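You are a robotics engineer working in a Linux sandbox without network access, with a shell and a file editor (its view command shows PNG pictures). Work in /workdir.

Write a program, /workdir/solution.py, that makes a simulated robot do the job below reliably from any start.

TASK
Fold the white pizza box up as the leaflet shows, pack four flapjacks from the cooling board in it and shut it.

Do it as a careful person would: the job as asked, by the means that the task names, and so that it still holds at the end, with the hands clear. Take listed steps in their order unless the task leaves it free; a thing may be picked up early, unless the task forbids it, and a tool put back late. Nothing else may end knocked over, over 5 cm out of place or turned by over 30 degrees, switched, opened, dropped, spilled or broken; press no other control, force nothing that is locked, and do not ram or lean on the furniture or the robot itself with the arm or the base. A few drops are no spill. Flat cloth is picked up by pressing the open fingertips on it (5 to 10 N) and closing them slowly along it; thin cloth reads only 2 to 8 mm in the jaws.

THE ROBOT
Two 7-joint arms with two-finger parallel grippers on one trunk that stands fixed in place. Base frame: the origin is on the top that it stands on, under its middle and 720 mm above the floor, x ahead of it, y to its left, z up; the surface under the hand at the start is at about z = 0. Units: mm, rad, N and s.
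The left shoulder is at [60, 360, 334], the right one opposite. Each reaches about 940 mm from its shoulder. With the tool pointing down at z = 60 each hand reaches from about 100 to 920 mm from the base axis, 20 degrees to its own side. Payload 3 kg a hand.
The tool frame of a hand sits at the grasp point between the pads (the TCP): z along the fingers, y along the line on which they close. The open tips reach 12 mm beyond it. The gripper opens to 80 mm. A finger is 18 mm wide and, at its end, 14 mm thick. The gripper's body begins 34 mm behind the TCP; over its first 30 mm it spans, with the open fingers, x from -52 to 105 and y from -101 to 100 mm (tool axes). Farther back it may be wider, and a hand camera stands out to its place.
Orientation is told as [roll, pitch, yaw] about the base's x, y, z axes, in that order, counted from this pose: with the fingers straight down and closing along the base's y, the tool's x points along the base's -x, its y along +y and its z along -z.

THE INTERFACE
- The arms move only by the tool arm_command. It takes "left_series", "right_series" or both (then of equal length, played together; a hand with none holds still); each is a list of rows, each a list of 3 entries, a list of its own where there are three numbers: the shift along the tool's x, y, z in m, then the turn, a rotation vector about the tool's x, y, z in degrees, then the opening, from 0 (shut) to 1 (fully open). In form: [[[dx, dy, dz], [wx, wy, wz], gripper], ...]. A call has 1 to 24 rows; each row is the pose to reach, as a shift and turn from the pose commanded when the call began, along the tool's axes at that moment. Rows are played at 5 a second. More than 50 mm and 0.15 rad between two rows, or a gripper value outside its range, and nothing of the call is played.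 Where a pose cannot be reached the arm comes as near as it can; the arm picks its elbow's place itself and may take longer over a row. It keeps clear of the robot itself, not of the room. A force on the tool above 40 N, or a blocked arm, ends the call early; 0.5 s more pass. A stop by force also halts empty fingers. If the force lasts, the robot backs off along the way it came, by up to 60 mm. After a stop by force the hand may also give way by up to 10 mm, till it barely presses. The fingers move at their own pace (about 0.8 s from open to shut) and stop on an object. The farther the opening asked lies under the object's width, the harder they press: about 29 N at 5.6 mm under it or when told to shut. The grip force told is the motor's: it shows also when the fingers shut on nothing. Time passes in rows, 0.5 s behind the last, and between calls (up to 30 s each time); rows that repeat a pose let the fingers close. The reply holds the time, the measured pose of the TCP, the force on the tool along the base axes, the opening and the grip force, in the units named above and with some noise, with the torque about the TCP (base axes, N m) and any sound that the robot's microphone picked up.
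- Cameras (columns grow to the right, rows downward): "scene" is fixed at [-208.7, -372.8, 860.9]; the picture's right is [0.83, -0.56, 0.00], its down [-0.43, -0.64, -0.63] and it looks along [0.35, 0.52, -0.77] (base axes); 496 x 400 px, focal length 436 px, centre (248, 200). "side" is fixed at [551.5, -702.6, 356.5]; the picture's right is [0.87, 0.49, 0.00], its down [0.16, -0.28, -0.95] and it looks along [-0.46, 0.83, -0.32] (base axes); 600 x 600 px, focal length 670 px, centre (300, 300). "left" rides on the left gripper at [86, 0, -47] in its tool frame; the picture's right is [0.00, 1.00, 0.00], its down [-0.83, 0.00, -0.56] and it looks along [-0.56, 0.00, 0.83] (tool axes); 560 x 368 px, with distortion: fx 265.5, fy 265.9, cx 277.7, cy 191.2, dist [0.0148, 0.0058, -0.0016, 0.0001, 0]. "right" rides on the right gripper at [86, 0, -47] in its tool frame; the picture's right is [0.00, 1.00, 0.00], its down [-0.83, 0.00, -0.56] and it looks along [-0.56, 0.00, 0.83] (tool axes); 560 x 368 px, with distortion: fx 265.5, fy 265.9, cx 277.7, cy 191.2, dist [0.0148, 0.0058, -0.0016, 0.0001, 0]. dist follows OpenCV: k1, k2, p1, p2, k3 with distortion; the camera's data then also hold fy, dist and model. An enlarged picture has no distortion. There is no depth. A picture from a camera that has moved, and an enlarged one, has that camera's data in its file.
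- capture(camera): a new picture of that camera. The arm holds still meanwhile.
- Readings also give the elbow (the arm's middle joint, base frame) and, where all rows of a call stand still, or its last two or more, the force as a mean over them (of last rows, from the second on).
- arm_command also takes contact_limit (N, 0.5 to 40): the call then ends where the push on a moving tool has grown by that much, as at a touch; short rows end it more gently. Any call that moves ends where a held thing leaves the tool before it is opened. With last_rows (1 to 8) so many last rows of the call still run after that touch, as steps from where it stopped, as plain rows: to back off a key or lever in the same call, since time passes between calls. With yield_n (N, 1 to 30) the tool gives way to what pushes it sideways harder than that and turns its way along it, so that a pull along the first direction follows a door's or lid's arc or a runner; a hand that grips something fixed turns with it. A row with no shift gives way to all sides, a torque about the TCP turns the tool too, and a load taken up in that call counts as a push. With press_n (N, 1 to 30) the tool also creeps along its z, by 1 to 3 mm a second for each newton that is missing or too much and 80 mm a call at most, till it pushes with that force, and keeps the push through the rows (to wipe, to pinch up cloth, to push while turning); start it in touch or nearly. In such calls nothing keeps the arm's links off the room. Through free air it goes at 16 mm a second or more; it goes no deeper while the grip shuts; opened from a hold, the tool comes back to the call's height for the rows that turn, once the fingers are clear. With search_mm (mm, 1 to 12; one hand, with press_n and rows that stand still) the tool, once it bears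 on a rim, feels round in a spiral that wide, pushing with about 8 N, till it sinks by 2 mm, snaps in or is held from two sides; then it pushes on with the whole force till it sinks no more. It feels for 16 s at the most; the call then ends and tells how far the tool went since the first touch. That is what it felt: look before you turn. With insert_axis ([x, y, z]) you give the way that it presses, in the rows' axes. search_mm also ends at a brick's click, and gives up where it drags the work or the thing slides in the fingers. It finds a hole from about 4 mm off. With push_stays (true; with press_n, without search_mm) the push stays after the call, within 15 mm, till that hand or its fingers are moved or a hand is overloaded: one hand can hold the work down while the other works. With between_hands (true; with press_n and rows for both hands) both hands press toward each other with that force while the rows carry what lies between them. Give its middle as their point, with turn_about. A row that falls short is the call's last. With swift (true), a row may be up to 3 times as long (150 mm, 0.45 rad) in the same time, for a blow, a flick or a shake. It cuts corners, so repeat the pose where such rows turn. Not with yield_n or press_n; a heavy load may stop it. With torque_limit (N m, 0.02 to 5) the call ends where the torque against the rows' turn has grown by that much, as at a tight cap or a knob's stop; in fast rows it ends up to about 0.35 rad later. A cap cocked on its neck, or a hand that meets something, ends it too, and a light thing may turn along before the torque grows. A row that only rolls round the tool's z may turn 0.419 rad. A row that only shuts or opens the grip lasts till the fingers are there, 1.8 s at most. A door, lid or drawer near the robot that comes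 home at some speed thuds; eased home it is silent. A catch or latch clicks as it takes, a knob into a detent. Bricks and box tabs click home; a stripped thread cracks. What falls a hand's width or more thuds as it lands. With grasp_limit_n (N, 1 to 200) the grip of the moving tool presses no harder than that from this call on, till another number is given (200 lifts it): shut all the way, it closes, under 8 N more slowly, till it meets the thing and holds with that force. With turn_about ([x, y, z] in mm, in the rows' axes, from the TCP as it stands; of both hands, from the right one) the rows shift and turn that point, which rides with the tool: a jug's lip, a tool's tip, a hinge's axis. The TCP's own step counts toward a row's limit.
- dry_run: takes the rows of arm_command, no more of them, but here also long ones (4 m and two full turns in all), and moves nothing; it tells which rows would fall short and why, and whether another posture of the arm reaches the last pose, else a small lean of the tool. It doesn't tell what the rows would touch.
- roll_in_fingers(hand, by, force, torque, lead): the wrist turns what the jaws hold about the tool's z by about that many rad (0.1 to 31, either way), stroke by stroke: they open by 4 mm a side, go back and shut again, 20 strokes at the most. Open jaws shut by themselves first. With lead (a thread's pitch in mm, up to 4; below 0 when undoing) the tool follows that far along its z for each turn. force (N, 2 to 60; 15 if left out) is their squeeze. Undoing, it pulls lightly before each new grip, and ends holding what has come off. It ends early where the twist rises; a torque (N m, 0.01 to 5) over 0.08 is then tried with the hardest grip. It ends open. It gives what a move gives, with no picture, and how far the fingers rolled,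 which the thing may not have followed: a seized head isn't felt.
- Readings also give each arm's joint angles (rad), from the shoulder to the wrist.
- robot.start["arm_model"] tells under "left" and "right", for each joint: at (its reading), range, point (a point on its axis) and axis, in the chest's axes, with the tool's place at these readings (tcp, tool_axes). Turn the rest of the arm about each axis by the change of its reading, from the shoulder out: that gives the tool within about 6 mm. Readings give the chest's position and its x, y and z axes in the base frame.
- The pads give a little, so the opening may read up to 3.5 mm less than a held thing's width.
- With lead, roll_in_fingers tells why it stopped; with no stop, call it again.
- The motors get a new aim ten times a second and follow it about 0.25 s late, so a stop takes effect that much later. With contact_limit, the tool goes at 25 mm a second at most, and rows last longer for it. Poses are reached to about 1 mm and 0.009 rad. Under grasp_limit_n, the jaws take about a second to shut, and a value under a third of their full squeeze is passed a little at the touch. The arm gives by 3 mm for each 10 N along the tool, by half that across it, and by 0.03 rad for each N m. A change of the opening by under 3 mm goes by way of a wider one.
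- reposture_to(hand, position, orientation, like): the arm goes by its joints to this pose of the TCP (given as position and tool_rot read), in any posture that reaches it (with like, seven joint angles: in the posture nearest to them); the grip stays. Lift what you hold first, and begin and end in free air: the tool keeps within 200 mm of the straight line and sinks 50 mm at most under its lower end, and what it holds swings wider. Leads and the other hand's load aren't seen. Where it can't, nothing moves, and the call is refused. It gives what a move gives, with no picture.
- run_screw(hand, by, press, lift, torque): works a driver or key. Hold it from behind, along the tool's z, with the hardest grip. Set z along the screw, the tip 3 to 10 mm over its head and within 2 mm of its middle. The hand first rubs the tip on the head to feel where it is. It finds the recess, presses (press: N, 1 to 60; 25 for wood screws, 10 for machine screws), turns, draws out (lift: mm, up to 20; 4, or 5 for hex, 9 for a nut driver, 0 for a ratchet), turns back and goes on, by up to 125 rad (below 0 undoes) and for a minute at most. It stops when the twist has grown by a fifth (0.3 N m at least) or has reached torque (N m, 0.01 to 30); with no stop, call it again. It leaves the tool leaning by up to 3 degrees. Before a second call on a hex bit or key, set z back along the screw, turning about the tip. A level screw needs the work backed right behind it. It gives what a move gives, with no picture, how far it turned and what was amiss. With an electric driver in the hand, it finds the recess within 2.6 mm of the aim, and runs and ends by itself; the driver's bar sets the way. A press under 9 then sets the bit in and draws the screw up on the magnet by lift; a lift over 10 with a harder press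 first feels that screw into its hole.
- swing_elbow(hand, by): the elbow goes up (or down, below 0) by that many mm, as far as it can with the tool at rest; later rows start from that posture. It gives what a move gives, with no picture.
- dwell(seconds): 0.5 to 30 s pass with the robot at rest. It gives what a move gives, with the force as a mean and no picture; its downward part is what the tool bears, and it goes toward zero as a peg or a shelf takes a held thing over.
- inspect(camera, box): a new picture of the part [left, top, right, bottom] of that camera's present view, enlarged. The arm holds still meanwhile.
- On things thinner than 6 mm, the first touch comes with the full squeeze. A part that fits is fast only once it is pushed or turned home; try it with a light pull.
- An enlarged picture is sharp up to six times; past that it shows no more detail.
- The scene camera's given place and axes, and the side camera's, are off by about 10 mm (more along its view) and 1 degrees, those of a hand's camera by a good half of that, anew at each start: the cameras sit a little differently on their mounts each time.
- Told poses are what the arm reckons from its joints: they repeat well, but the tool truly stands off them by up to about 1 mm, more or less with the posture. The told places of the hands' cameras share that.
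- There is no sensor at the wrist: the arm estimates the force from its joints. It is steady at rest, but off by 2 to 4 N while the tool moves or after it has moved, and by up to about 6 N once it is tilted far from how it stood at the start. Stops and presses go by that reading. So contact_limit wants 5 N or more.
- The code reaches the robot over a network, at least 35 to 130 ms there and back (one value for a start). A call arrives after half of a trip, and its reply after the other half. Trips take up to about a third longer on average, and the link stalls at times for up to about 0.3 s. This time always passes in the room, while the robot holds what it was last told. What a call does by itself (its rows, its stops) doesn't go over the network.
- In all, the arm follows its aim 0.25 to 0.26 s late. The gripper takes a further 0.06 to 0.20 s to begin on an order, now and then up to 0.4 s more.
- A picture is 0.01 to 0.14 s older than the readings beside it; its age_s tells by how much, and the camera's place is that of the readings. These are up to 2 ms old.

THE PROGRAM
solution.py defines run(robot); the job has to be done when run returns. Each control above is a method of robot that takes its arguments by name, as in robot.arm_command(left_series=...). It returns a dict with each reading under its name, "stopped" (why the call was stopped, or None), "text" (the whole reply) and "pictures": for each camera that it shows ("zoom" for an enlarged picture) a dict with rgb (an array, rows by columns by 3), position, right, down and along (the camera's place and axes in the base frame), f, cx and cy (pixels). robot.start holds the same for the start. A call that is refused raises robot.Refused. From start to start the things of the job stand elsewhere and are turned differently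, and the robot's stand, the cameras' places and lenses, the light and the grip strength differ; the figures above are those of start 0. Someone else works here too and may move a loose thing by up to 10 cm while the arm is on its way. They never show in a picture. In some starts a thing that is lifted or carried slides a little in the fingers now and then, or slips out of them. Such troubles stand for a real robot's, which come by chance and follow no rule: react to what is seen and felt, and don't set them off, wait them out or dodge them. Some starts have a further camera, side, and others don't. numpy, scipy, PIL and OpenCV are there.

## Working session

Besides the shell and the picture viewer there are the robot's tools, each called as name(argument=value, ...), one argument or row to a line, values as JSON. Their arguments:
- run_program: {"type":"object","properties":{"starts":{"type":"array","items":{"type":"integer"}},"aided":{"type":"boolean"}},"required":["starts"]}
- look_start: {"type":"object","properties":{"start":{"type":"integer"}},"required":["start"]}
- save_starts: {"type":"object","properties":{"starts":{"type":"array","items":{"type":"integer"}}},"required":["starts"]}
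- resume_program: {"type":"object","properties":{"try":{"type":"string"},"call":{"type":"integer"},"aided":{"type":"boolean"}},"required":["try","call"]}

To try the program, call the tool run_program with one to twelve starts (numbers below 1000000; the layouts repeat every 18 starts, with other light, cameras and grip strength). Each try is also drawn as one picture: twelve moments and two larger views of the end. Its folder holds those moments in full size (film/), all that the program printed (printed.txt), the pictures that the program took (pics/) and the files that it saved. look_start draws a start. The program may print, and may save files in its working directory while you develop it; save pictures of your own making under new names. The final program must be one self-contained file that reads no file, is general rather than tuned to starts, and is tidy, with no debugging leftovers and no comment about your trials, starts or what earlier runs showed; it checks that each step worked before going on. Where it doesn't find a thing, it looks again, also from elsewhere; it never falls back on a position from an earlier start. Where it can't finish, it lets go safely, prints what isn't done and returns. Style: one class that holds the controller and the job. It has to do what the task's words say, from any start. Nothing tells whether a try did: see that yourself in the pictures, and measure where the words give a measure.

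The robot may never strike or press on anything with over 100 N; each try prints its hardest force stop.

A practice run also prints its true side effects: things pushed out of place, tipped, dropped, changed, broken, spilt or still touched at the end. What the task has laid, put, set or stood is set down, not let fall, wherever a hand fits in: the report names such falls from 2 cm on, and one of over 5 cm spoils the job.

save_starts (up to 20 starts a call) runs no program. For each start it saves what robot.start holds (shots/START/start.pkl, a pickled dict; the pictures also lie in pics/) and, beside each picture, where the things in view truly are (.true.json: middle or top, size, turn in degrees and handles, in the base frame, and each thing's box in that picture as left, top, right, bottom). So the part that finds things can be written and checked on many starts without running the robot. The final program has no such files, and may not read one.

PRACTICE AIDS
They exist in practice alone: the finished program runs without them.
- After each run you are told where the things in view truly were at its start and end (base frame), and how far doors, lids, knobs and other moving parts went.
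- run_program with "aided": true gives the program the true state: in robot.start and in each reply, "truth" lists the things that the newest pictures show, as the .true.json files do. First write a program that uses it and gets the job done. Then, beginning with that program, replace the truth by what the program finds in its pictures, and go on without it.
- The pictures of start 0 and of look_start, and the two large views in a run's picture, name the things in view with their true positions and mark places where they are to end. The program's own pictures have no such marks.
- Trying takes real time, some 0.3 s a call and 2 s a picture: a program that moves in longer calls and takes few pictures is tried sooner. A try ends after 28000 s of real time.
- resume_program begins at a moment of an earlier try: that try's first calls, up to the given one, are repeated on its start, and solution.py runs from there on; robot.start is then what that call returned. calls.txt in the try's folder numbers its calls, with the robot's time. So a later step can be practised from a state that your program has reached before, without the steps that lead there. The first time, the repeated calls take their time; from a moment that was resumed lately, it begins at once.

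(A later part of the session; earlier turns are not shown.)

```bash
cd /workdir/dev; cat parts/40_fold.py parts/45_lid.py
```

```text
    # ---- folding ----

    def draw_blank(self):
        """Hook two fingertips into the floor's slots and draw the blank to the work place."""
        axes = tool(0, -35)
        edge = axes @ vec(-TIP_X, 0, TIP_Z)
        self.to("right", vec(-80, 0, CARD + 3) - edge, axes, speed=100)
        self.settle("right", 1)
        top = self.touch("right", (0, 0, -8))
        if top is None:
            raise Trouble("the fingers didn't meet the blank")
        self.table = top[2] + edge[2] - CARD
        self.by("right", (7, 0, -2.2), speed=8)
        self.by("right", (0, 0, -0.6), rest=1)
        self.set_box(*WORK_PLACE, 0.0)
        for v in (6, -6, 0):
            self.to("right", (-73 - edge[0], v, top[2] - 2.8), axes, speed=40, rest=1)
        self.play()
        self.by("right", (-3, 0, 10), speed=50)
        self.to("right", (30, 0, 120))
        self.play()

    def hold(self, hand, u, v, axes, push=28.0):
        """Press the card to the table with two open fingertips, and keep pressing."""
        low = TIP_Z * -axes[2, 2] + TIP_X * abs(axes[2, 0]) + CARD
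        self.way_out[hand] = 64, (0, 0, 38)
        self.to(hand, (u, v, 52), axes, jaw=64)
        self.to(hand, (u, v, low + 3), speed=120, rest=1)
        self.to(hand, (u, v, low - 1 - push / 8), speed=8)
        self.play()
        self.to(hand, rest=4)
        self.play(press_n=push, push_stays=True)

    def let_go(self, hand, height=70.0):
        """End a press and lift the hand."""
        self.by(hand, (0, 0, height), rest=1)
        self.play()
        self.aim[hand] = self.pose(hand)
        self.way_out.pop(hand, None)

    def meets_edge(self, hand, out):
        """Play the queued push; tell whether the card's edge pushes back along `out`."""
        free = self.force(hand)
        self.play()
        return (self.force(hand) - free) @ vec(*out) > 6

    def fold_over(self, hand, u):
        """Lift the side next to that hand by its edge, and bend it so far over that it springs back to upright."""
        sign = SIDE[hand]

        def corner(reach, z, lean=0.0, **how):
            axes = tool(-90 * sign, lean)
            self.to(hand, vec(u, sign * (SIDE_V + reach), z + self.table) - axes @ vec(-TIP_X, 0, TIP_Z), axes, **how)

        corner(WALL + 6, 28, jaw=0)
        self.way_out[hand] = 0, (0, 12 * sign, 5)
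        corner(WALL + 5, 3, speed=100, rest=1)
        corner(WALL + 4, 0.7, speed=5)
        self.settle(hand, 1)
        corner(WALL - 6, 0.7, speed=12)
        if not self.meets_edge(hand, (0, sign, 0)) and not self.again:
            raise Trouble("the finger missed the side's edge")
        for angle in range(8, 57, 8):
            corner((WALL - 6) * cos(angle), 0.6 + (WALL - 5) * sin(angle))
        self.to(hand, rest=3)
        self.play()
        corner(WALL - 4, 0.8 * WALL, speed=60)
        corner(WALL + 4, 0.5 * WALL)
        corner(WALL + 4, 3, rest=1)
        corner(WALL - 4, 3, speed=15)
        self.play()
        for angle in range(20, 51, 5):
            corner(WALL * cos(angle) - 2, max(3, WALL * sin(angle) - 8.5))
        for angle in range(54, 159, 3):
            lean, arm = np.clip(angle - 60, 0, 10), WALL - 9
            if angle + lean < 90:
                corner(WALL * cos(angle) + 1.5 * sin(angle) - 10 * sin(lean), WALL * sin(angle) - 8.5, lean)
            else:
                corner(arm * cos(angle) + 1.5 * sin(angle), 1.5 + arm * sin(angle) - 1.5 * cos(angle), lean)
        self.wait(12)
        corner(-0.3 * WALL, WALL - 6, 10, speed=40)
        corner(4, WALL - 2, 10, speed=40)
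        corner(20, 50)
        self.play()

    def sweep_ear(self, hand, end, sign, most=150):
        """Sweep the ear at that end (+1 back, -1 front) and side inward, well past square."""
        axes, side = tool(90 + 90 * end), 87.0

        def finger(angle, z, gap=0.0, **how):
            along = vec(end * cos(angle), -sign * sin(angle), 0)
            normal = vec(end * sin(angle), sign * cos(angle), 0)
            jaw = np.interp(angle, (0, 60), (80, 50))
            height = np.interp(angle, (70, 110), (35, 19))
            hinge = vec(end * EAR_U, sign * (SIDE_V + height * cos(side)), z + TIP_Z)
            off = CARD / 2 + gap + TIP_X * abs(normal[0]) + TIP_Y / 2 * abs(normal[1])
            self.to(hand, hinge + 30 * along + off * normal - vec(0, sign * (jaw + TIP_Y) / 2, 0), axes,
                    jaw=jaw, **how)

        finger(-35, 50, gap=4, rest=1)
        finger(-35, 16, gap=4, speed=100, rest=1)
        for angle in np.linspace(-35, most, 21):
            finger(angle, np.interp(angle, (30, 120), (16, 23)))
        self.to(hand, rest=5)
        self.play()
        for angle in range(most - 15, 59, -15):
            finger(angle, np.interp(angle, (60, most), (17, 23)))
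        finger(55, 55, speed=100)
        self.play()

    def finger_back(self, u, z, v=44.0, jaw=0.0, **how):
        """Queue a move of the left hand, told by the back of the fingertip that is nearer to the lid."""
        axes = tool(-90)
        self.to("left", vec(u, v, z + self.table) - axes @ vec(0, jaw / 2 + TIP_Y, TIP_Z), axes, jaw=jaw, **how)

    def raise_front(self):
        """Crease the wall top, raise the front wall, and lay the inner wall level over the floor."""
        self.way_out["left"] = 0, (-10, 0, 5)
        self.finger_back(-END_U - 85, 3, 0, speed=100, rest=1)
        self.finger_back(-END_U - 84, 0.6, 0, speed=5)
        self.settle("left", 1)
        self.finger_back(-END_U - 74, 0.6, 0, speed=12)
        if self.meets_edge("left", (-1, 0, 0)):
            hinge = self.place("left")[0] + TIP_Y + 42
            for angle in range(0, 66, 5):
                arm = np.interp(angle, (0, 20), (37.5, 39.5))
                self.finger_back(hinge - arm * cos(angle), 0.5 + (arm - 1) * sin(angle), 0)
            self.to("left", rest=3)
            self.play()
            self.finger_back(-END_U - 66, 42, 0, speed=40)
            self.finger_back(-END_U - 86, 34, 0, speed=60)
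        elif not self.again:
            raise Trouble("the finger missed the inner wall's edge")
        self.finger_back(-END_U - 86, 6, 0, rest=1)
        self.finger_back(-END_U - 72, 6, 0, speed=25)
        self.play()
        for angle in range(15, 91, 5):
            late = max(0, angle - 60) / 30
            self.finger_back(-END_U - 73 * cos(angle), 75 * sin(angle) - 9, 44 * late, 34 * late)
        self.play()
        self.way_out["left"] = 80, (0, 0, 20)
        for angle in range(10, 91, 10):
            u, _, z = vec(-END_U, 0, 39.5) + rot("y", angle) @ vec(-1.5, 0, np.interp(angle, (60, 90), (36, 44)))
            self.finger_back(u, z, jaw=np.interp(angle, (30, 90), (34, 46)), speed=25)
        self.play()

    def catch_front(self):
        """Stand up a front wall that has unrolled, and bring the other finger over its inner wall."""
        self.way_out["left"] = 80, (0, 0, 20)
        for pad, z in ((-128, 90), (-128, 22), (-100, 26), (-84, 30), (-84, 38.5)):
            self.finger_back(pad + 80 + TIP_Y, z, jaw=80, speed=60, rest=1)
        self.finger_back(-37.5, 38.5, jaw=33.5, speed=25)
        self.play()

    def roll_front(self, caught):
        """Push the inner wall down and toward the front wall, low by its tabs, and end with both in the jaws."""
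        for part in ((10, 20), (30, 40), (50, 60)):
            for angle in part:
                pad, _, z = vec(-75.5, 0, 39.3) + rot("y", angle) @ vec(np.interp(angle, (0, 60), (25, 33)), 0, 1.5)
                behind = -84 if caught else np.interp(angle, (0, 25, 55), (-97, -90, -83.5))
                self.finger_back(pad + TIP_Y, z, jaw=pad - behind, speed=15)
            self.play()
        for pad, z, jaw in ((-55, 5, 28.5), (-62, 5, 21), (-66, 5, 16.5), (-72, 6, 10)):
            self.finger_back(pad + TIP_Y, z, jaw=jaw, speed=9)
            self.play()
        for _ in range(3):
            self.to("left", jaw=0, rest=4)
            self.play()
            if self.width("left") <= 12:
                return
            # The tabs have wedged on the floor; eased, the wall top springs up and frees them.
            self.to("left", jaw=self.width("left") + 3.5, rest=3)
        raise Trouble("the inner wall doesn't roll in")

    def click_tabs(self):
        """Press on the rolled wall, which the left jaws guide, until its tabs click into the slots."""
        self.to("right", (100, -60, 110), tool(180), jaw=0)
        self.to("right", (90, -100, 110), tool(90, 12))
        self.posture("right", (60, -100, 110), tool(90, 12), "holds side")
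        try:
            self.to("right", (-78, -100, 90))
            self.posture("right", (-78, -80, 80), tool(90, 12), "clicks")
            self.to("right", (-78, -64, 60))
            self.play()
            for push, jaw in ((20, 11), (26, 12), (28, 13), (24, 15)):
                self.to("right", rest=7)
                self.play(press_n=push, push_stays=True)
                self.to("left", jaw=jaw, rest=4)
                self.pinch("left", "the rolled wall", 7, 12)
                if self.clicks >= 2:
                    return
            raise Trouble("the tabs didn't click")
        finally:
            self.let_go("right", 60)
            self.to("right", (70, -110, 110))
            self.posture("right", (110, -90, 110), tool(100), "turns")

    def grip_front(self, height=24.0):
        """Take the rolled front wall in the left jaws, unless they have it."""
        if self.place("left")[2] > 60:
            self.to("right", (60, -110, 230), tool(90))
            self.play()
            self.to("left", (-78, 44, 110), tool(-90), jaw=24)
            self.posture("left", (-78, 44, 90), tool(-90), "rolls")
            self.to("left", (-78, 44, height), speed=80, rest=1)
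        self.way_out["left"] = 24, (0, 0, 20)
        self.pinch("left", "the front wall", 7, 12)

    def slide_box(self, x, y, yaw=0.0):
        """Slide the box over the table by the left hand's grip on it."""
        point, axes = self.aim["left"]
        point, axes = self.axes.T @ (point - self.origin), self.axes.T @ axes
        self.set_box(x, y, yaw)
        self.to("left", point, axes, speed=50, rest=1)
        self.play()

    def strayed(self, place, distance, turn):
        return np.linalg.norm(self.origin[:2] - place) > distance or abs(self.yaw) > turn

    def square_up(self):
        """Bring a half folded box back to the work place if it has strayed."""
        if not self.strayed(WORK_PLACE, 9, 3.5):
            return
        if "side" not in self.shape:
            self.lay_out()
            return
        self.to("right", (120, -70, 200), tool(90))
        self.play()
        self.to("left", (-8, SIDE_V + 2, 130), tool(0), jaw=40)
        self.posture("left", (-8, SIDE_V + 2, 110), tool(0), "holds front")
        self.way_out["left"] = 40, (0, 0, 20)
        self.to("left", (-8, SIDE_V + 2, 34), speed=80, rest=1)
        self.pinch("left", "the side", 1, 5)
        self.slide_box(*WORK_PLACE)
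        self.to("left", jaw=40, rest=3)
        self.survey()

    def raise_lid(self):
        """Tip the box so that a finger gets under the lid's wing, and swing the lid and the back wall up by it."""
        axes, foot = tool(90, 28), vec(-END_U, 0, 0)
        grip, grip_axes = self.aim["left"]
        grip, grip_axes = self.axes.T @ (grip - self.origin), self.axes.T @ grip_axes

        def corner(point, **how):
            self.to("right", vec(*point) - axes @ vec(-TIP_X, TIP_Y, TIP_Z), axes, **how)

        def tip_box(angle):
            self.to("left", foot + rot("y", -angle) @ (grip - foot), rot("y", -angle) @ grip_axes)

        def swing(total):
            corner(lid_point(0.6 * total, 0.4 * total, 108, -CARD / 2) + vec(0, -87, 0))

        self.way_out["right"] = 0, (0, -40, 0)
        corner((228, -125, 70), jaw=0)
        corner((228, -115, 14), speed=100)
        self.play()
        for angle in range(2, 13, 2):
            tip_box(angle)
        self.to("left", rest=2)
        self.play()
        corner((228, -87, 14), speed=50)
        self.play()
        for angle in range(10, -1, -2):
            tip_box(angle)
        self.play()
        for total in range(15, 121, 5):
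            self.origin = self.origin + 1.5 * self.axes[:, 0]
            tip_box(0)
            swing(total)
            if total % 25 == 0:
                self.play()
        self.wait(10)
        for total in range(110, 49, -10):
            swing(total)
        self.by("right", (0, -35, 0))
        self.play()
        self.shape.update(back=LID_UP[0], lid=LID_UP[1])

    def turn_wing(self, sign):
        """Pinch a wing of the standing lid from above and turn it in, while the lid leans back."""
        def pose(angle, lid=LID_BACK, above=0.0, **how):
            wing = rot("z", sign * angle)
            point = lid_point(*lid, 134) + vec(0, sign * WING_V, 0) + rot("y", 90 - sum(lid)) @ wing @ vec(0, sign * 23, 0)
            tilt = rot("y", 90 - sum(LID_BACK))
            self.to("right", point + above * tilt[:, 2], tilt @ wing @ tool(90, -sign * 14), **how)

        first = 25 if self.again else 0
        self.way_out["right"] = 40, (25, 0, 70)
        pose(first, LID_UP, 80, jaw=80)
        pose(first, LID_UP, speed=120)
        pose(first, jaw=20, speed=100, rest=1)
        self.pinch("right", "the wing", 1, 5)
        for angle in range(first + 7, 98, 5):
            pose(angle)
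        self.wait(10)
        self.check_grip("right", "the wing", 1, 5)
        for angle in range(90, 54, -5):
            pose(angle)
        self.to("right", jaw=10, rest=3)
        pose(55, above=80, speed=100)
        self.by("right", (10, 0, 30))
        self.play()

    def bend_flap(self):
        """Pinch the flap from above and bend it in, while the lid leans far back."""
        def pose(angle, lid, above=0.0, **how):
            point = lid_point(*lid, LID) + rot("y", 90 - sum(lid) - angle) @ vec(0, -20, 26)
            tilt = rot("y", min(90 - sum(lid) - angle, 90 - sum(LID_BACK)))
            self.to("right", point + above * tilt[:, 2], tilt @ tool(90), **how)

        self.way_out["right"] = 50, (0, 0, 70)
        pose(0, LID_UP, 50, jaw=80)
        pose(0, LID_UP, speed=120)
        pose(0, LID_BACK, jaw=20, speed=100, rest=2)
        self.pinch("right", "the flap", 1, 5)
        for angle in range(5, 106, 5):
            pose(angle, LID_BACK + min(1, angle / 80) * (vec(*LID_OPEN) - LID_BACK))
        self.wait(10)
        self.check_grip("right", "the flap", 1, 5)
        for angle in range(100, 59, -5):
            pose(angle, LID_OPEN)
        self.to("right", jaw=30, rest=3)
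        self.by("right", (0, 0, 80), speed=80)
        self.by("right", (-60, 0, 70))
        self.play()
```

```bash
cd /workdir/dev; cat parts/50_pack.py parts/55_shut.py parts/60_job.py; cat mk.sh; cat fake.py
```

```text
    # ---- packing ----

    def park_left(self):
        """Let go of the front wall, and turn the left shoulder away from the cooling board."""
        self.to("left", jaw=24, rest=3)
        self.by("left", (0, 0, 60), speed=100)
        self.to_base("left", (280, 0, 250))
        self.to_base("left", (400, 0, 380), tool(-45))
        self.to_base("left", (520, 300, 400))
        self.to_base("left", LEFT_PARKS, DOWN)
        self.posture_base("left", LEFT_PARKS, DOWN, "parks")

    def fetch_left(self):
        """Bring the left hand back, if it is parked."""
        if self.pose("left")[0][1] < LEFT_PARKS[1] - 50:
            return
        self.posture_base("left", LEFT_PARKS, DOWN, "returns")
        self.to_base("left", (480, 320, 400))
        self.to_base("left", (330, 200, 350))
        self.to_base("left", LEFT_WAITS, tool(-45))
        self.play()

    def choose_grip(self, cakes, others, wanted):
        """The handiest grip on one of these flapjacks that has room for the fingers and is in reach.

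        It is told as the flapjack, the hand's turn and lean, and how far aside of the middle it grips.
        """
        walls = [((self.origin + self.axes @ vec(u, v, 0))[:2].tolist(), (176, 24) if v else (24, 176), self.yaw)
                 for u, v in ((-78, 0), (95, 0), (0, SIDE_V), (0, -SIDE_V))]
        grips = []
        for cake, across, aside, lean in product(cakes, (0, 1), (-15, -10, -5, 0, 5, 10, 15), (0, 10, 20, 30)):
            turn = (cake[3] + 90 * across + 45) % 180 - 45
            point = cake[:3] + rot("z", turn) @ vec(0, aside, GRIP_Z)
            jaws = point[:2].tolist(), (CAKE[across] + 2 * TIP_Y + 11, 2 * TIP_X + 4), turn
            blocks = walls + [(other[:2].tolist(), CAKE[:2], other[3]) for other in others if other is not cake]
            if not any(cv2.rotatedRectangleIntersection(jaws, block)[0] for block in blocks):
                cost = (cake[1] - 3 * cake[0]) / 10 + abs(turn) / 2 + lean + 0.7 * abs(aside - wanted)
                grips.append((cost, point, (cake, turn, lean, aside)))
        for _, point, grip in sorted(grips, key=lambda entry: entry[0]):
            way = vec((max(point[0], 190), point[1], 90), point + (0, 0, 45), point) + (-3, 5, 0)
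            if self.reaches("right", way, tool(90 + grip[1], grip[2])):
                return grip
        raise Trouble("no flapjack can be gripped")

    def pick(self, cake, turn, lean, aside):
        """Take a flapjack that the last picture shows; give how high above its foot it is held."""
        far, offset = self.picture, rot("z", turn) @ vec(0, aside, GRIP_Z)
        width = CAKE[int(abs(sin(turn - cake[3])) > 0.5)]
        point = cake[:3] + offset
        self.to_base("right", (max(point[0], 190), point[1], 90), tool(90 + turn, lean), jaw=80)
        self.to_base("right", point + (0, 0, 45))
        cake = find_again(cake, far, self.look(), self.mount)
        if cake is None:
            raise Trouble("the flapjack is no longer where it was seen")
        point = cake[:3] + offset
        point[2] = max(point[2], BOARD + TIP_Z + 1.5)
        self.way_out["right"] = width + 9, (0, 0, 45)
        self.to_base("right", point + (0, 0, 22), jaw=width + 9, speed=80, rest=1)
        self.play()
        self.to_base("right", point, speed=25, rest=1)
        if not self.play(may_stop=True, contact_limit=6):
            raise Trouble("a finger came down on something")
        self.pinch("right", "the flapjack", 41, 56, grasp_limit_n=4.5)
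        return point[2] - cake[2]

    def carry(self):
        """Play the queued rows, and make sure that the flapjack has come along."""
        if not self.play(may_stop=True):
            raise Trouble(f"the flapjack didn't come along: {self.now['stopped']}")
        self.check_grip("right", "the flapjack", 41, 56)

    def put(self, u, v, lean, aside, height):
        """Carry the flapjack low over the others and the side, and set it down on the floor, its far edge first."""
        half, tilt = (CAKE[0] + CAKE[1] - 1 - self.width("right")) / 2, max(0, lean - 10)
        point = vec(u, v + half, CARD + 0.8) - rot("x", -tilt) @ vec(0, half - aside, -height)
        x, y, _ = self.aim["right"][0]
        self.to_base("right", (x, y, height + (38 if y > 60 else 48)), speed=60, rest=1)
        self.carry()
        if y > 60:
            self.to_base("right", (max(x, 190), y, height + 38), speed=120)
            self.to_base("right", (215, 40, height + 38), tool(90, lean), speed=120)
        if self.place("right")[1] > SIDE_V:
            self.to("right", (u, 115, point[2] + 45), tool(90, lean - tilt), speed=120)
            self.carry()
        self.to("right", point + (0, 0, 45), tool(90, lean - tilt), speed=80, rest=1)
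        self.to("right", point + (0, 0, 11), speed=60)
        self.carry()
        self.to("right", point, speed=12, rest=1)
        self.play()
        width = self.width("right") + 1
        self.to("right", jaw=width + 6.5)
        self.play(grasp_limit_n=200)
        self.by("right", (0, 0, 40), speed=80)
        self.play()
        return width

    def nudge(self, u, v, goal):
        """Push the back of a flapjack in the box forward from u to the goal, with the back of a finger."""
        self.to("right", (u + TIP_Y + 6, v, 58), tool(90))
        self.to("right", jaw=0, rest=4)
        self.to("right", (u + TIP_Y + 6, v, 20), speed=80)
        self.to("right", (goal + TIP_Y, v, 20), speed=20, rest=1)
        self.by("right", (5, 0, 0))
        self.by("right", (0, 0, 40))
        self.play()

    # ---- shutting ----

    def push_lid_up(self):
        """Push the lid up from behind, against the left hand, until the back wall has stood upright."""
        axes = tool(180, 32)

        def corner(point, **how):
            self.to("right", vec(*point) + (0, -15, 0) - axes @ vec(-TIP_X, 0, TIP_Z), axes, **how)

        self.to("right", (130, -60, 260), tool(120), jaw=0)
        self.posture("right", (210, -30, 250), tool(170, 10), "holds back")
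        self.way_out["right"] = 0, (40, 0, 90)
        corner((265, 0, 190))
        corner((265, 0, 80), speed=120)
        for total in range(35, 116, 5):
            corner(lid_point(0.75 * total, 0.25 * total, 142, -CARD / 2), speed=80)
        self.wait(10)
        for total in range(110, 49, -10):
            corner(lid_point(0.75 * total, 0.25 * total, 142, -CARD / 2))
        self.by("right", (25, 0, 120))
        self.play()
        self.shape.update(back=LID_UP[0], lid=LID_UP[1])

    def draw_lid_down(self):
        """Squeeze both wings in, and draw the lid forward and down by them until they are between the sides."""
        def pose(hand, wall, lid, v, depth=20.0, rise=0.0):
            sign = SIDE[hand]
            axes = tool(-60, 6) if sign > 0 else rot("y", np.interp(wall + lid, (80, 140), (0, 14))) @ tool(80, 6)
            corner = lid_point(wall, lid, 128, depth) + vec(0, sign * v, rise)
            return corner - axes @ vec(-TIP_X, -sign * TIP_Y, TIP_Z), axes

        def both(*where, **how):
            for hand in SIDE:
                self.to(hand, *pose(hand, *where), **how)

        self.to("right", (60, -110, 240), tool(90), jaw=0)
        self.play()
        self.to_base("left", (290, 10, 260))
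        for hand in ("right", "left"):
            self.to(hand, *pose(hand, *LID_UP, 104, -6, 80), jaw=0)
            self.posture(hand, *pose(hand, *LID_UP, 104, -6, 70), "shuts")
            self.way_out[hand] = 0, (20, 50 * SIDE[hand], 100)
        both(*LID_UP, 104, -6, speed=100)
        both(*LID_UP, 84, -6, speed=50)
        both(57, 13, 84, 10, speed=50)
        both(70, 15, 84, 15, speed=50, rest=1)
        self.play()
        both(70, 15, 72, speed=20, rest=1)
        self.play()
        for total in range(88, 125, 3):
            wall = np.interp(total, (85, 100, 115), (70, 82, 90))
            both(wall, total - wall, 72)
            if total % 12 == 4:
                self.play()
        for v in (70.5, 69):
            both(90, 34, v, speed=40, rest=3)
            for lid in range(36, 59, 2):
                both(90, lid, v)
            self.play()
            if max(map(self.lag, SIDE)) < 3:
                break
        else:
            raise Trouble("a wing comes down on the side")
        for lid in np.linspace(61, LID_AJAR, 4):
            both(90, lid, 72.5)
        self.wait(10)
        for hand, sign in SIDE.items():
            self.by(hand, (0, sign * 8, 0), speed=10)
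            self.by(hand, (0, sign * 25, 0), speed=60)
            self.by(hand, (30, 0, 90))
        self.play()

    def tuck_flap(self):
        """Back the box with the right hand; the left presses the lid down and steers the flap in."""
        def back(u, z=31.0, **how):
            axes = tool(180, 24)
            self.to("right", vec(u, -5, z) - axes @ vec(-TIP_X, 0, TIP_Z), axes, **how)

        def front(u, z, **how):
            axes = rot("y", -5) @ tool(-76, 10)
            self.to("left", vec(u, 22, z) - axes @ vec(-TIP_X, -40, TIP_Z), axes, **how)

        self.way_out = {"right": (80, (20, 0, 70)), "left": (80, (-10, 0, 70))}
        self.to("right", (130, -60, 200), tool(120, 10))
        back(105, 110, jaw=80)
        back(98, speed=100)
        self.play()
        front(-96, 150, jaw=80)
        front(-96, 102, speed=80)
        self.play()
        back(83, speed=20)
        self.play()
        for z in np.linspace(102, 60, 16):
            self.origin = self.origin - self.axes[:, 0]
            back(83)
            front(-96, z)
        self.play()
        front(-94, 68, speed=40)
        for angle in range(60, -1, -10):
            front(-67 - 21 * sin(angle) - 1.5 * cos(angle), 75 - 21 * cos(angle) + 1.5 * sin(angle), speed=15)
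        for u in (-66.5, -64, -61.5):
            front(u, 54, speed=15, rest=1)
            self.play()
            front(u - 0.5, 49, speed=8)
            front(-71, 45, speed=8, rest=1)
            self.play()
            if self.lag("left") < 4.5:
                break
            # The flap has come down on top of the front wall.
            front(-71, 55, speed=15)
        else:
            raise Trouble("the flap doesn't go in")
        front(-80, 62, speed=50)
        self.by("left", (0, 0, 18), speed=80)
        self.play()
        self.way_out["left"] = 0, (0, 0, 70)
        self.to("left", (-58, 32, 92), tool(-76, 10), jaw=0, speed=50, rest=2)
        self.to("left", (-58, 32, 76), speed=40)
        self.play()
        if self.lag("left") > 3:
            raise Trouble("the flap has come out again")
        self.to("left", (-58, 32, 56), speed=10, rest=1)
        self.play()
        self.touch("left", (0, 0, -4), limit=6)
        self.wait(10)
        self.by("left", (0, 0, 80), speed=80)
        self.by("right", (15, 0, 0), speed=50)
        self.by("right", (0, 0, 80))
        self.play()

    # ---- the steps ----

    def lay_out(self):
        self.find_blank()
        self.draw_blank()
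        self.survey()
        if self.strayed(WORK_PLACE, 9, 3.5):
            raise Trouble("the blank didn't follow the fingers")

    def fold_left_side(self):
        self.square_up()
        x, y, z = self.pose("left")[0]
        if y > LEFT_WAITS[1] + 50:
            self.to_base("left", (x - 20, y, max(z, 350)), DOWN)
            self.to_base("left", (330, 200, 350))
            self.to_base("left", LEFT_WAITS, tool(-45))
        self.to("right", (120, -50, 140), tool(90))
        self.posture("right", (120, -50, 140), tool(90), "turns")
        self.to("right", (70, -50, 60))
        self.hold("right", 22, -50, tool(90, 12))
        self.to("left", (-30, 129, 90), tool(-90), jaw=0)
        self.posture("left", (-30, 129, 80), tool(-90), "side")
        self.fold_over("left", -30)
        self.let_go("right", 35)
        self.check_side(1, (88, 0))

    def fold_right_side(self):
        self.square_up()
        self.to("right", (120, -50, 140), tool(90))
        self.posture("right", (120, -50, 140), tool(90), "turns")
        self.to("right", (110, -130, 60))
        self.play()
        self.to("left", (10, 38, 90), tool(-90, 12))
        self.posture("left", (10, 38, 80), tool(-90, 12), "holds side")
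        self.hold("left", 10, 38, tool(-90, 12))
        self.fold_over("right", 50)
        self.let_go("left")
        self.check_side(-1, (88, 88))

    def check_side(self, sign, angles):
        self.shape["side"] = angles
        self.survey()
        if not self.bare((-70, 87 * sign, WALL), (70, 87 * sign, WALL)):
            raise Trouble("the side doesn't stand")

    def fold_ears(self):
        self.square_up()
        out = {end: [sign for sign in (1, -1) if not (self.again and self.ear_is_in(end, sign))] for end in (1, -1)}
        self.turn_right_hand()
        self.to("left", (-100, 0, 90), tool(0, 10))
        self.posture("left", (-100, 0, 80), tool(0, 10), "holds front")
        if out[1]:
            self.hold("left", -100, 0, tool(0, 10), 15)
            for sign in out[1]:
                self.sweep_ear("right", 1, sign)
            self.let_go("left", 60)
        if out[-1]:
            self.to("right", (160, 0, 90))
            self.posture("right", (160, 0, 80), tool(180), "holds back")
            self.hold("right", 160, 0, tool(180), 15)
            self.to("left", (-100, 0, 90), tool(0))
            self.posture("left", (-100, 0, 80), tool(0), "holds front")
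            for sign in out[-1]:
                self.sweep_ear("left", -1, sign)
            self.let_go("right")
        self.shape.update({"side": 85, "back ear": 80, "front ear": 80})
        self.survey()
        if not all(self.ear_is_in(end, sign) for end in (1, -1) for sign in (1, -1)):
            raise Trouble("an ear still stands out")

    def turn_right_hand(self):
        """Bring the right hand over the back wall, with its jaws across the box."""
        self.to("right", (120, -50, 140), tool(110))
        self.to("right", (115, -30, 110), tool(180))
        self.posture("right", (110, -30, 100), tool(180), "ears")

    def fold_front(self):
        self.square_up()
        unrolled = self.again and self.bare((-142, -50, 0), (-142, 50, 0))
        self.turn_right_hand()
        self.to("right", (57, -12, 90), tool(180, 15))
        self.posture("right", (57, -12, 80), tool(180, 15), "holds back")
        self.hold("right", 57, -12, tool(180, 15))
        self.finger_back(-END_U - 55, 150, 70, speed=250)
        self.finger_back(-END_U - 86, 60, 0)
        self.posture("left", (-END_U - 86 - TIP_Y, 0, 60), tool(-90), "rolls")
        if unrolled:
            self.by("left", (0, 0, 45))
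            self.catch_front()
        else:
            self.raise_front()
        self.roll_front(unrolled)
        self.let_go("right", 80)
        self.click_tabs()
        self.shape.update({"side": 89, "front ear": 90, "front": 90, "top": 83, "inner": 97})
        self.to("left", jaw=16, rest=2)
        self.to("left", (-78, 44, 24), tool(-90), speed=20, rest=1)
        self.play()

    def stand_lid(self):
        self.grip_front()
        self.to("right", (200, -130, 110), tool(90, 10), jaw=0)
        self.play()
        self.slide_box(310, -100)
        self.raise_lid()
        self.to("right", (200, -120, 260), tool(90), jaw=80)
        self.posture("right", (205, -45, 275), tool(90), "wings")
        self.look()
        if not self.bare((190, -95, CARD), (250, -95, CARD)):
            raise Trouble("the lid still lies on the table")

    def fold_wing(self, sign):
        self.over_lid(*((300, -160, -20) if sign > 0 else (312, -132, -5)))
        self.turn_wing(sign)
        self.shape["wing"] = (55 * (sign > 0), 55)

    def fold_flap(self):
        self.over_lid(300, -160, -20)
        self.bend_flap()
        self.shape.update(back=LID_OPEN[0], lid=LID_OPEN[1], flap=61)

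    def over_lid(self, *place):
        """Hold the box at that place, with the right hand above its lid."""
        self.grip_front()
        if self.again:
            self.to("right", (180, -60, 280), tool(90))
            self.posture("right", (220, -50, 270), tool(90), "wings")
        self.slide_box(*place)

    def make_room(self):
        self.fetch_left()
        self.grip_front(OVER_CAKES)
        self.slide_box(*PACK_PLACE)
        self.park_left()
        self.to("right", (30, 20, 260), tool(90))
        self.survey()

    def pack(self, u, v):
        """Fill one place, with a flapjack that lies astray in the box or else with one from outside."""
        if self.strayed(PACK_PLACE, 30, 15):
            self.make_room()
        inside = self.cakes_inside()
        if any(self.fills(cake, u, v) for cake in inside):
            return
        cakes = [cake for cake in inside if not any(self.fills(cake, *place) for place in PLACES)]
        cakes = cakes or self.cakes_outside()
        self.to_base("right", (225, 70, 130), tool(90))
        self.posture_base("right", (225, 70, 120), tool(90), "packs")
        # At the back, the fingers have most room between the ears; in front, only short of the place.
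        cake, turn, lean, aside = self.choose_grip(cakes, cakes + inside, -10 * np.sign(v) * (u > 0))
        first = max(u, -18)
        width = self.put(first, v, lean, aside, self.pick(cake, turn, lean, aside))
        if first > u:
            self.nudge(first + width / 2, v, u + width / 2)
        self.to("right", (30, 10, 100))
        self.survey()
        if not any(self.fills(cake, u, v) for cake in self.cakes_inside()):
            raise Trouble("the flapjack is not at its place")

    def lift_lid(self):
        self.fetch_left()
        self.grip_front(OVER_CAKES)
        self.slide_box(222, -135)
        self.push_lid_up()
        self.to("right", (220, -130, 280), tool(90))
        self.play()
        self.set_to_shut()

    def set_to_shut(self):
        self.grip_front(OVER_CAKES)
        self.slide_box(*SHUT_PLACE)
        self.to("left", jaw=24, rest=3)
        self.survey()

    def lower_lid(self):
        if self.strayed(SHUT_PLACE, 15, 6):
            self.set_to_shut()
        self.draw_lid_down()
        self.shape.update(back=90, lid=LID_AJAR, wing=86)
        self.survey()
        if not self.bare((125, 0, 0), (200, 0, 0)):
            self.shape.update(back=LID_UP[0], lid=40, wing=55)
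            raise Trouble("the lid sprang back")
        self.check_wings()

    def check_wings(self):
        for sign in (1, -1):
            if not self.bare(*(lid_point(90, self.shape["lid"], height, 6) + (0, 90 * sign, 0) for height in (50, 125))):
                raise Trouble("a wing is outside the box")

    def shut_lid(self):
        self.tuck_flap()
        self.shape.update(back=87, lid=93, flap=87)
        self.survey()
        self.check_wings()
        if not self.bare((-92, -45, WALL), (-92, 45, WALL)):
            raise Trouble("the flap is outside the box")

    # ---- the job ----

    def steps(self):
        return (("lay the blank out", self.lay_out),
                ("fold the left side up", self.fold_left_side),
                ("fold the right side up", self.fold_right_side),
                ("turn the ears in", self.fold_ears),
                ("roll the front wall and click its tabs", self.fold_front),
                ("stand the lid up", self.stand_lid),
                ("turn the right wing in", self.fold_wing, -1),
                ("turn the left wing in", self.fold_wing, 1),
                ("turn the flap in", self.fold_flap),
                ("set the box by the cooling board", self.make_room),
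                *((f"pack flapjack {number}", self.pack, *place) for number, place in enumerate(PLACES, 1)),
                ("lift the lid", self.lift_lid),
                ("lower the lid with its wings inside", self.lower_lid),
                ("tuck the flap in and shut the lid", self.shut_lid))

    def back_off(self):
        """Let go, and draw the hands out of the card by the ways that the present step has noted."""
        ways = {hand: self.way_out.get(hand, (None, (0, 0, 10))) for hand in ("right", "left")}
        for moving in (False, True):
            for hand, (jaw, shift) in ways.items():
                goal = self.place(hand) + moving * vec(*shift)
                for _ in range(2):
                    self.rows, self.aim[hand] = {"left": [], "right": []}, self.pose(hand)
                    self.to(hand, goal, jaw=jaw, speed=50, rest=4 * (not moving))
                    with suppress(Trouble, self.robot.Refused):
                        self.play(grasp_limit_n=200)
                        break

    def attempt(self, what, step, *values, tries=4):
        """Do a step; after a mishap, free the hands, look at the box and begin the step anew."""
        for count in range(tries):
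            self.again, self.way_out = count > 0, {}
            try:
                if self.again and step != self.lay_out:
                    self.survey()
                step(*values)
                return True
            except (Trouble, self.robot.Refused) as trouble:
                print(f"{what}: {trouble}")
                self.back_off()
        return False

    def run(self, first=0, last=None):
        steps = self.steps()
        for index, step in list(enumerate(steps))[first:last]:
            if not self.attempt(*step):
                print("Not done:", "; ".join(step[0] for step in steps[index:]))
                return
#!/bin/bash
# build a dev solution: parts + harness + test from stdin
cd /workdir; cat dev/parts/*.py dev/harness.py - > solution.py; python3 -m py_compile solution.py
"""kinematic dry run of solution.py: clearances and joint margins per call"""
import sys; sys.path.insert(0,'/workdir/dev'); sys.path.insert(0,'/workdir')
from kin import *
import kin
def nm(i): return M.geom(i).name
def skipw(a,b): return (b=='w_table' and a[-2:] in('l0','t1','t2','f1','f2','l1')) or a[-2:] in ('l0','l1','l2') or (b in('w_cakes','w_board') and a[-2:] in('t1','t2','f1','f2'))
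def md(A,Bq,skip=None):
    best=(99,'','')
    for i in A:
        for j in Bq:
            if np.linalg.norm(D.geom_xpos[i]-D.geom_xpos[j])-M.geom_rbound[i]-M.geom_rbound[j]>best[0]/1000: continue
            if skip and skip(NM[i],NM[j]): continue
            d=mujoco.mj_geomDistance(M,D,i,j,0.1,None)*1000
            if d<best[0] and d!=0: best=(round(d),NM[i],NM[j])
    return best
NM=[nm(i) for i in range(M.ngeom)]
def clear(h):
    return md(G['left'],G['right']),md(G[h],G['w'],skipw)
SA={h:[i for i in G[h] if NM[i].split('_')[1] in('l0','l1','l2')] for h in OFF}; SB={h:[i for i in G[h] if NM[i].split('_')[1] in('l5b','l5c','l6a','l6b','l6c','l7','hand','cam','nub')] for h in OFF}
class Fake:
    Refused=ValueError
    def __init__(s,start=0,box=None,verbose=True):
        d=pickle.load(open(f'/workdir/shots/{start}/start.pkl','rb'))
        s.q={h:np.array(d[h+'_joint angles']) for h in OFF}; s.w={h:80 for h in OFF}; s.cmd={h:fk(h,s.q[h]) for h in OFF}; s.t=0; s.box=box; s.verbose=verbose; s.log=[]
        s.start=s.reply()
    def reply(s,stopped=None):
        r={'stopped':stopped,'text':'','clock':s.t,'truth':[{'name':'white pizza box','centre':[*s.box[:2],2],'yaw':s.box[2]-90,'tilt':0}]}
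        for h in OFF:
            p,R=s.cmd[h]; r[h+'_position']=p; r[h+'_tool_rot']=R2rpy(R); r[h+'_grip_width']=s.w[h]; r[h+'_ft_force']=[0,0,0]; r[h+'_joint angles']=s.q[h]
        return r
    def begin(s): s.a=(99,'',''); s.b=(99,'',''); s.m=(9,0); s.e=0; s.sd=(99,0)
    def check(s,h):
        for k in OFF: setq(k,s.q[k],s.w[k])
        a,b=clear(h); s.a=min(s.a,a); s.b=min(s.b,b)
        s.sd=min(s.sd,(md(SA[h],SB[h])[0],tuple(D.body(h+'_tcp').xpos.round(3)*1000)),key=lambda x:x[0])
        m=np.minimum(s.q[h]-LIM[:,0],LIM[:,1]-s.q[h]); s.m=min(s.m,(round(m.min(),2),m.argmin()+1))
    def end(s,h,kind):
        f=sys._getframe(3)
        while f.f_code.co_name in('play','settle','touch','posture','posture_base','wait','look','pinch','meets_edge','carry','<lambda>'): f=f.f_back
        s.log.append((f.f_code.co_name,h,s.a,s.b,s.m,s.e))
        bad=s.a[0]<15 or s.b[0]<10 or s.m[0]<.1 or s.e>.5 or s.sd[0]<42
        if s.verbose and (bad or s.verbose>1): print('%4.0f'%s.t,f.f_code.co_name[:12],f.f_lineno,h[0],kind,'arms',*s.a,'| world',*s.b,'| j%d %.2f'%s.m[::-1],'| self %d %s'%(s.sd[0],np.array(s.sd[1]).astype(int)) if s.sd[0]<60 else '','ERR %.0f'%s.e if s.e>.5 else '',np.array2string(s.q[h],precision=2))
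    def arm_command(s,left_series=None,right_series=None,**kw):
        S={h:r for h,r in(('left',left_series),('right',right_series)) if r}; C=dict(s.cmd); s.begin()
        n=len(left_series or right_series)
        tch='contact_limit' in kw and 'touch' in [sys._getframe(i).f_code.co_name for i in range(6)]
        if tch: n=max(1,n//2)
        for i in range(n):
            for h in S:
                d,w,g=S[h][i]; p0,Ra=C[h]
                p,R=p0+Ra@V(*d)*1000,Ra@Rot.from_rotvec(w,degrees=True).as_matrix()
                for P in B.seg(None,s.cmd[h],(p,R),15,.05): s.q[h],e=ik(h,s.q[h],*P)
                s.cmd[h]=(p,R); s.w[h]=g*80; s.e=max(s.e,e)
            for h in S: s.check(h)
            s.t+=.2
        s.t+=.6
        for h in S: s.end(h,'')
        return s.reply('touch' if tch else None)
    def reposture_to(s,hand,position,orientation,like):
        s.begin(); s.cmd[hand]=(V(*position),rpy2R(orientation)); q0=s.q[hand]; q,s.e=ik(hand,like,*s.cmd[hand],it=100)
        for k in np.linspace(0,1,15): s.q[hand]=q0+(q-q0)*k; s.check(hand)
        s.t+=3; s.end(hand,'POST'); return s.reply()
    def dwell(s,seconds): s.t+=seconds; return s.reply()
    def capture(s,**k): return s.reply()
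    inspect=capture
if __name__=='__main__':
    import solution as S
    a=[float(x) for x in sys.argv[1:]]+[1,0,0,0,0][len(sys.argv)-1:]
    f=Fake(int(a[1]),(S.WORK_PLACE[0]+a[2],S.WORK_PLACE[1]+a[3],a[4]),int(a[0])); j=S.Dev(f); j.robot.quiet=True; j.fake=True; j.clicks=2
    j.meets_edge=lambda *a:j.play() or True; j.check_grip=lambda *a:0; j.bare=j.ear_is_in=lambda *a:True
    S.search=lambda p,m,mo,place,span,*a:[V(150,-125,0) if span==180 else V(*place)]; S.fit=lambda p,m,mo,place,sl:(place,m,1)
    bx=100 if a[1] in(3,16) else 150; C=[V(bx+52,134,8,7),V(bx+52,226,8,-1),V(bx-52,134,8,3),V(bx-52,226,8,6)]
    IN=[]; j.cakes_inside=lambda:list(IN); j.cakes_outside=lambda:C; S.find_again=lambda c,*a:c; nud=j.put
    def put(u,v,*a): IN.append(V(*(j.origin+j.axes@V(36*np.sign(u),v,3)),0)); C.pop(0); return nud(u,v,*a)
    j.put=put; j.reaches=lambda h,P,R:P[-1][1]-np.interp(P[-1][0],(100,150,200),(204,234,246))<np.degrees(np.arccos(-R[2,2]))
    j.width=lambda h:50
    S.test(j); print('time',round(f.t))
```

resume_program(
  try="087_start25",
  call=295,
  aided=true,
)

```text
start 25: the program ran to its end; ended at 694 s after 35 calls; force stops 1, the hardest at 40 N; side effects: none; picture: runs/090_start25/film.png
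truly, at the start (base frame, mm): white pizza box middle [180.0, -126.0, 2.0], turned -82.0 degrees; flapjack middle [98.0, 226.0, 19.0], turned -84.0 degrees; white pizza box inside top [182.0, -126.0, 3.0], turned -82.0 degrees; flapjack middle [202.0, 226.0, 19.0], turned -91.0 degrees; flapjack middle [202.0, 134.0, 19.0], turned -83.0 degrees; flapjack middle [98.0, 134.0, 19.0], turned -87.0 degrees; leaflet middle [441.0, 305.0, 133.0], turned -93.0 degrees; white pizza box lid flap middle [465.0, -88.0, 2.0], turned to 0.0 degrees (shut 90.0, open 0.0); white pizza box left lid wing middle [366.0, -14.0, 2.0], turned to 0.0 degrees (shut 90.0, open 0.0); light switch middle [739.0, 550.0, 430.0], turned to 8.0 degrees (shut -8.0, open 8.0); white pizza box lid middle [375.0, -100.0, 2.0], turned to 0.0 degrees (shut 90.0, open 0.0); white pizza box right lid wing middle [389.0, -185.0, 2.0], turned to 0.0 degrees (shut 90.0, open 0.0); white pizza box left back ear middle [267.0, -18.0, 2.0], turned to 0.0 degrees (shut 90.0, open 0.0); white pizza box back wall middle [280.0, -113.0, 2.0], turned to -0.0 degrees (shut 90.0, open 0.0); white pizza box right back ear middle [292.0, -207.0, 2.0], turned to 0.0 degrees (shut 90.0, open 0.0); white pizza box left side middle [168.0, -31.0, 2.0], turned to 0.0 degrees (shut 90.0, open 0.0)
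truly, at the end (base frame, mm): white pizza box middle [348.0, -171.0, 2.0], turned -92.0 degrees; flapjack middle [310.0, -199.0, 14.0], turned -93.0 degrees; white pizza box inside top [350.0, -171.0, 3.0], turned -92.0 degrees; flapjack middle [313.0, -141.0, 14.0], turned -93.0 degrees; flapjack middle [383.0, -204.0, 14.0], turned -93.0 degrees; flapjack middle [386.0, -145.0, 14.0], turned -93.0 degrees; white pizza box lid middle [353.0, -171.0, 38.0], turned to 91.1 degrees (shut 90.0, open 0.0); white pizza box left lid wing middle [354.0, -99.0, 24.0], turned to 86.9 degrees (shut 90.0, open 0.0); white pizza box wall top middle [270.0, -168.0, 40.0], turned to 84.5 degrees (shut 90.0, open 0.0); white pizza box left side middle [352.0, -94.0, 21.0], turned to 89.1 degrees (shut 90.0, open 0.0); white pizza box left back ear middle [429.0, -120.0, 21.0], turned to 89.5 degrees (shut 90.0, open 0.0); white pizza box back wall middle [430.0, -175.0, 21.0], turned to 90.0 degrees (shut 90.0, open 0.0); white pizza box lid flap middle [277.0, -168.0, 22.0], turned to 89.1 degrees (shut 90.0, open 0.0); white pizza box inner wall middle [274.0, -168.0, 21.0], turned to 94.4 degrees (shut 90.0, open 0.0); white pizza box right lid wing middle [348.0, -244.0, 24.0], turned to 86.8 degrees (shut 90.0, open 0.0); white pizza box left front ear middle [272.0, -114.0, 21.0], turned to 89.5 degrees (shut 90.0, open 0.0)
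truly, parts that move: white pizza box lid flap turns from 90 (shut) to 0 (open) degrees: 0 at the start, 0 to 105.2 on the way, 89.1 at the end; white pizza box left lid wing turns from 90 (shut) to 0 (open) degrees: 0 at the start, -0.7 to 96.4 on the way, 86.9 at the end; light switch turns from -8 (shut) to 8 (open) degrees: 8 at the start, 8 to 8 on the way, 8 at the end; white pizza box lid turns from 90 (shut) to 0 (open) degrees: 0 at the start, -0.5 to 91.1 on the way, 91.1 at the end; white pizza box right lid wing turns from 90 (shut) to 0 (open) degrees: 0 at the start, 0 to 95.3 on the way, 86.8 at the end; white pizza box left back ear turns from 90 (shut) to 0 (open) degrees: 0 at the start, -38.6 to 152.8 on the way, 89.5 at the end; white pizza box back wall turns from 90 (shut) to 0 (open) degrees: -0 at the start, -0.7 to 90.7 on the way, 90 at the end; white pizza box right back ear turns from 90 (shut) to 0 (open) degrees: 0 at the start, -52.5 to 150 on the way, 89.5 at the end
```

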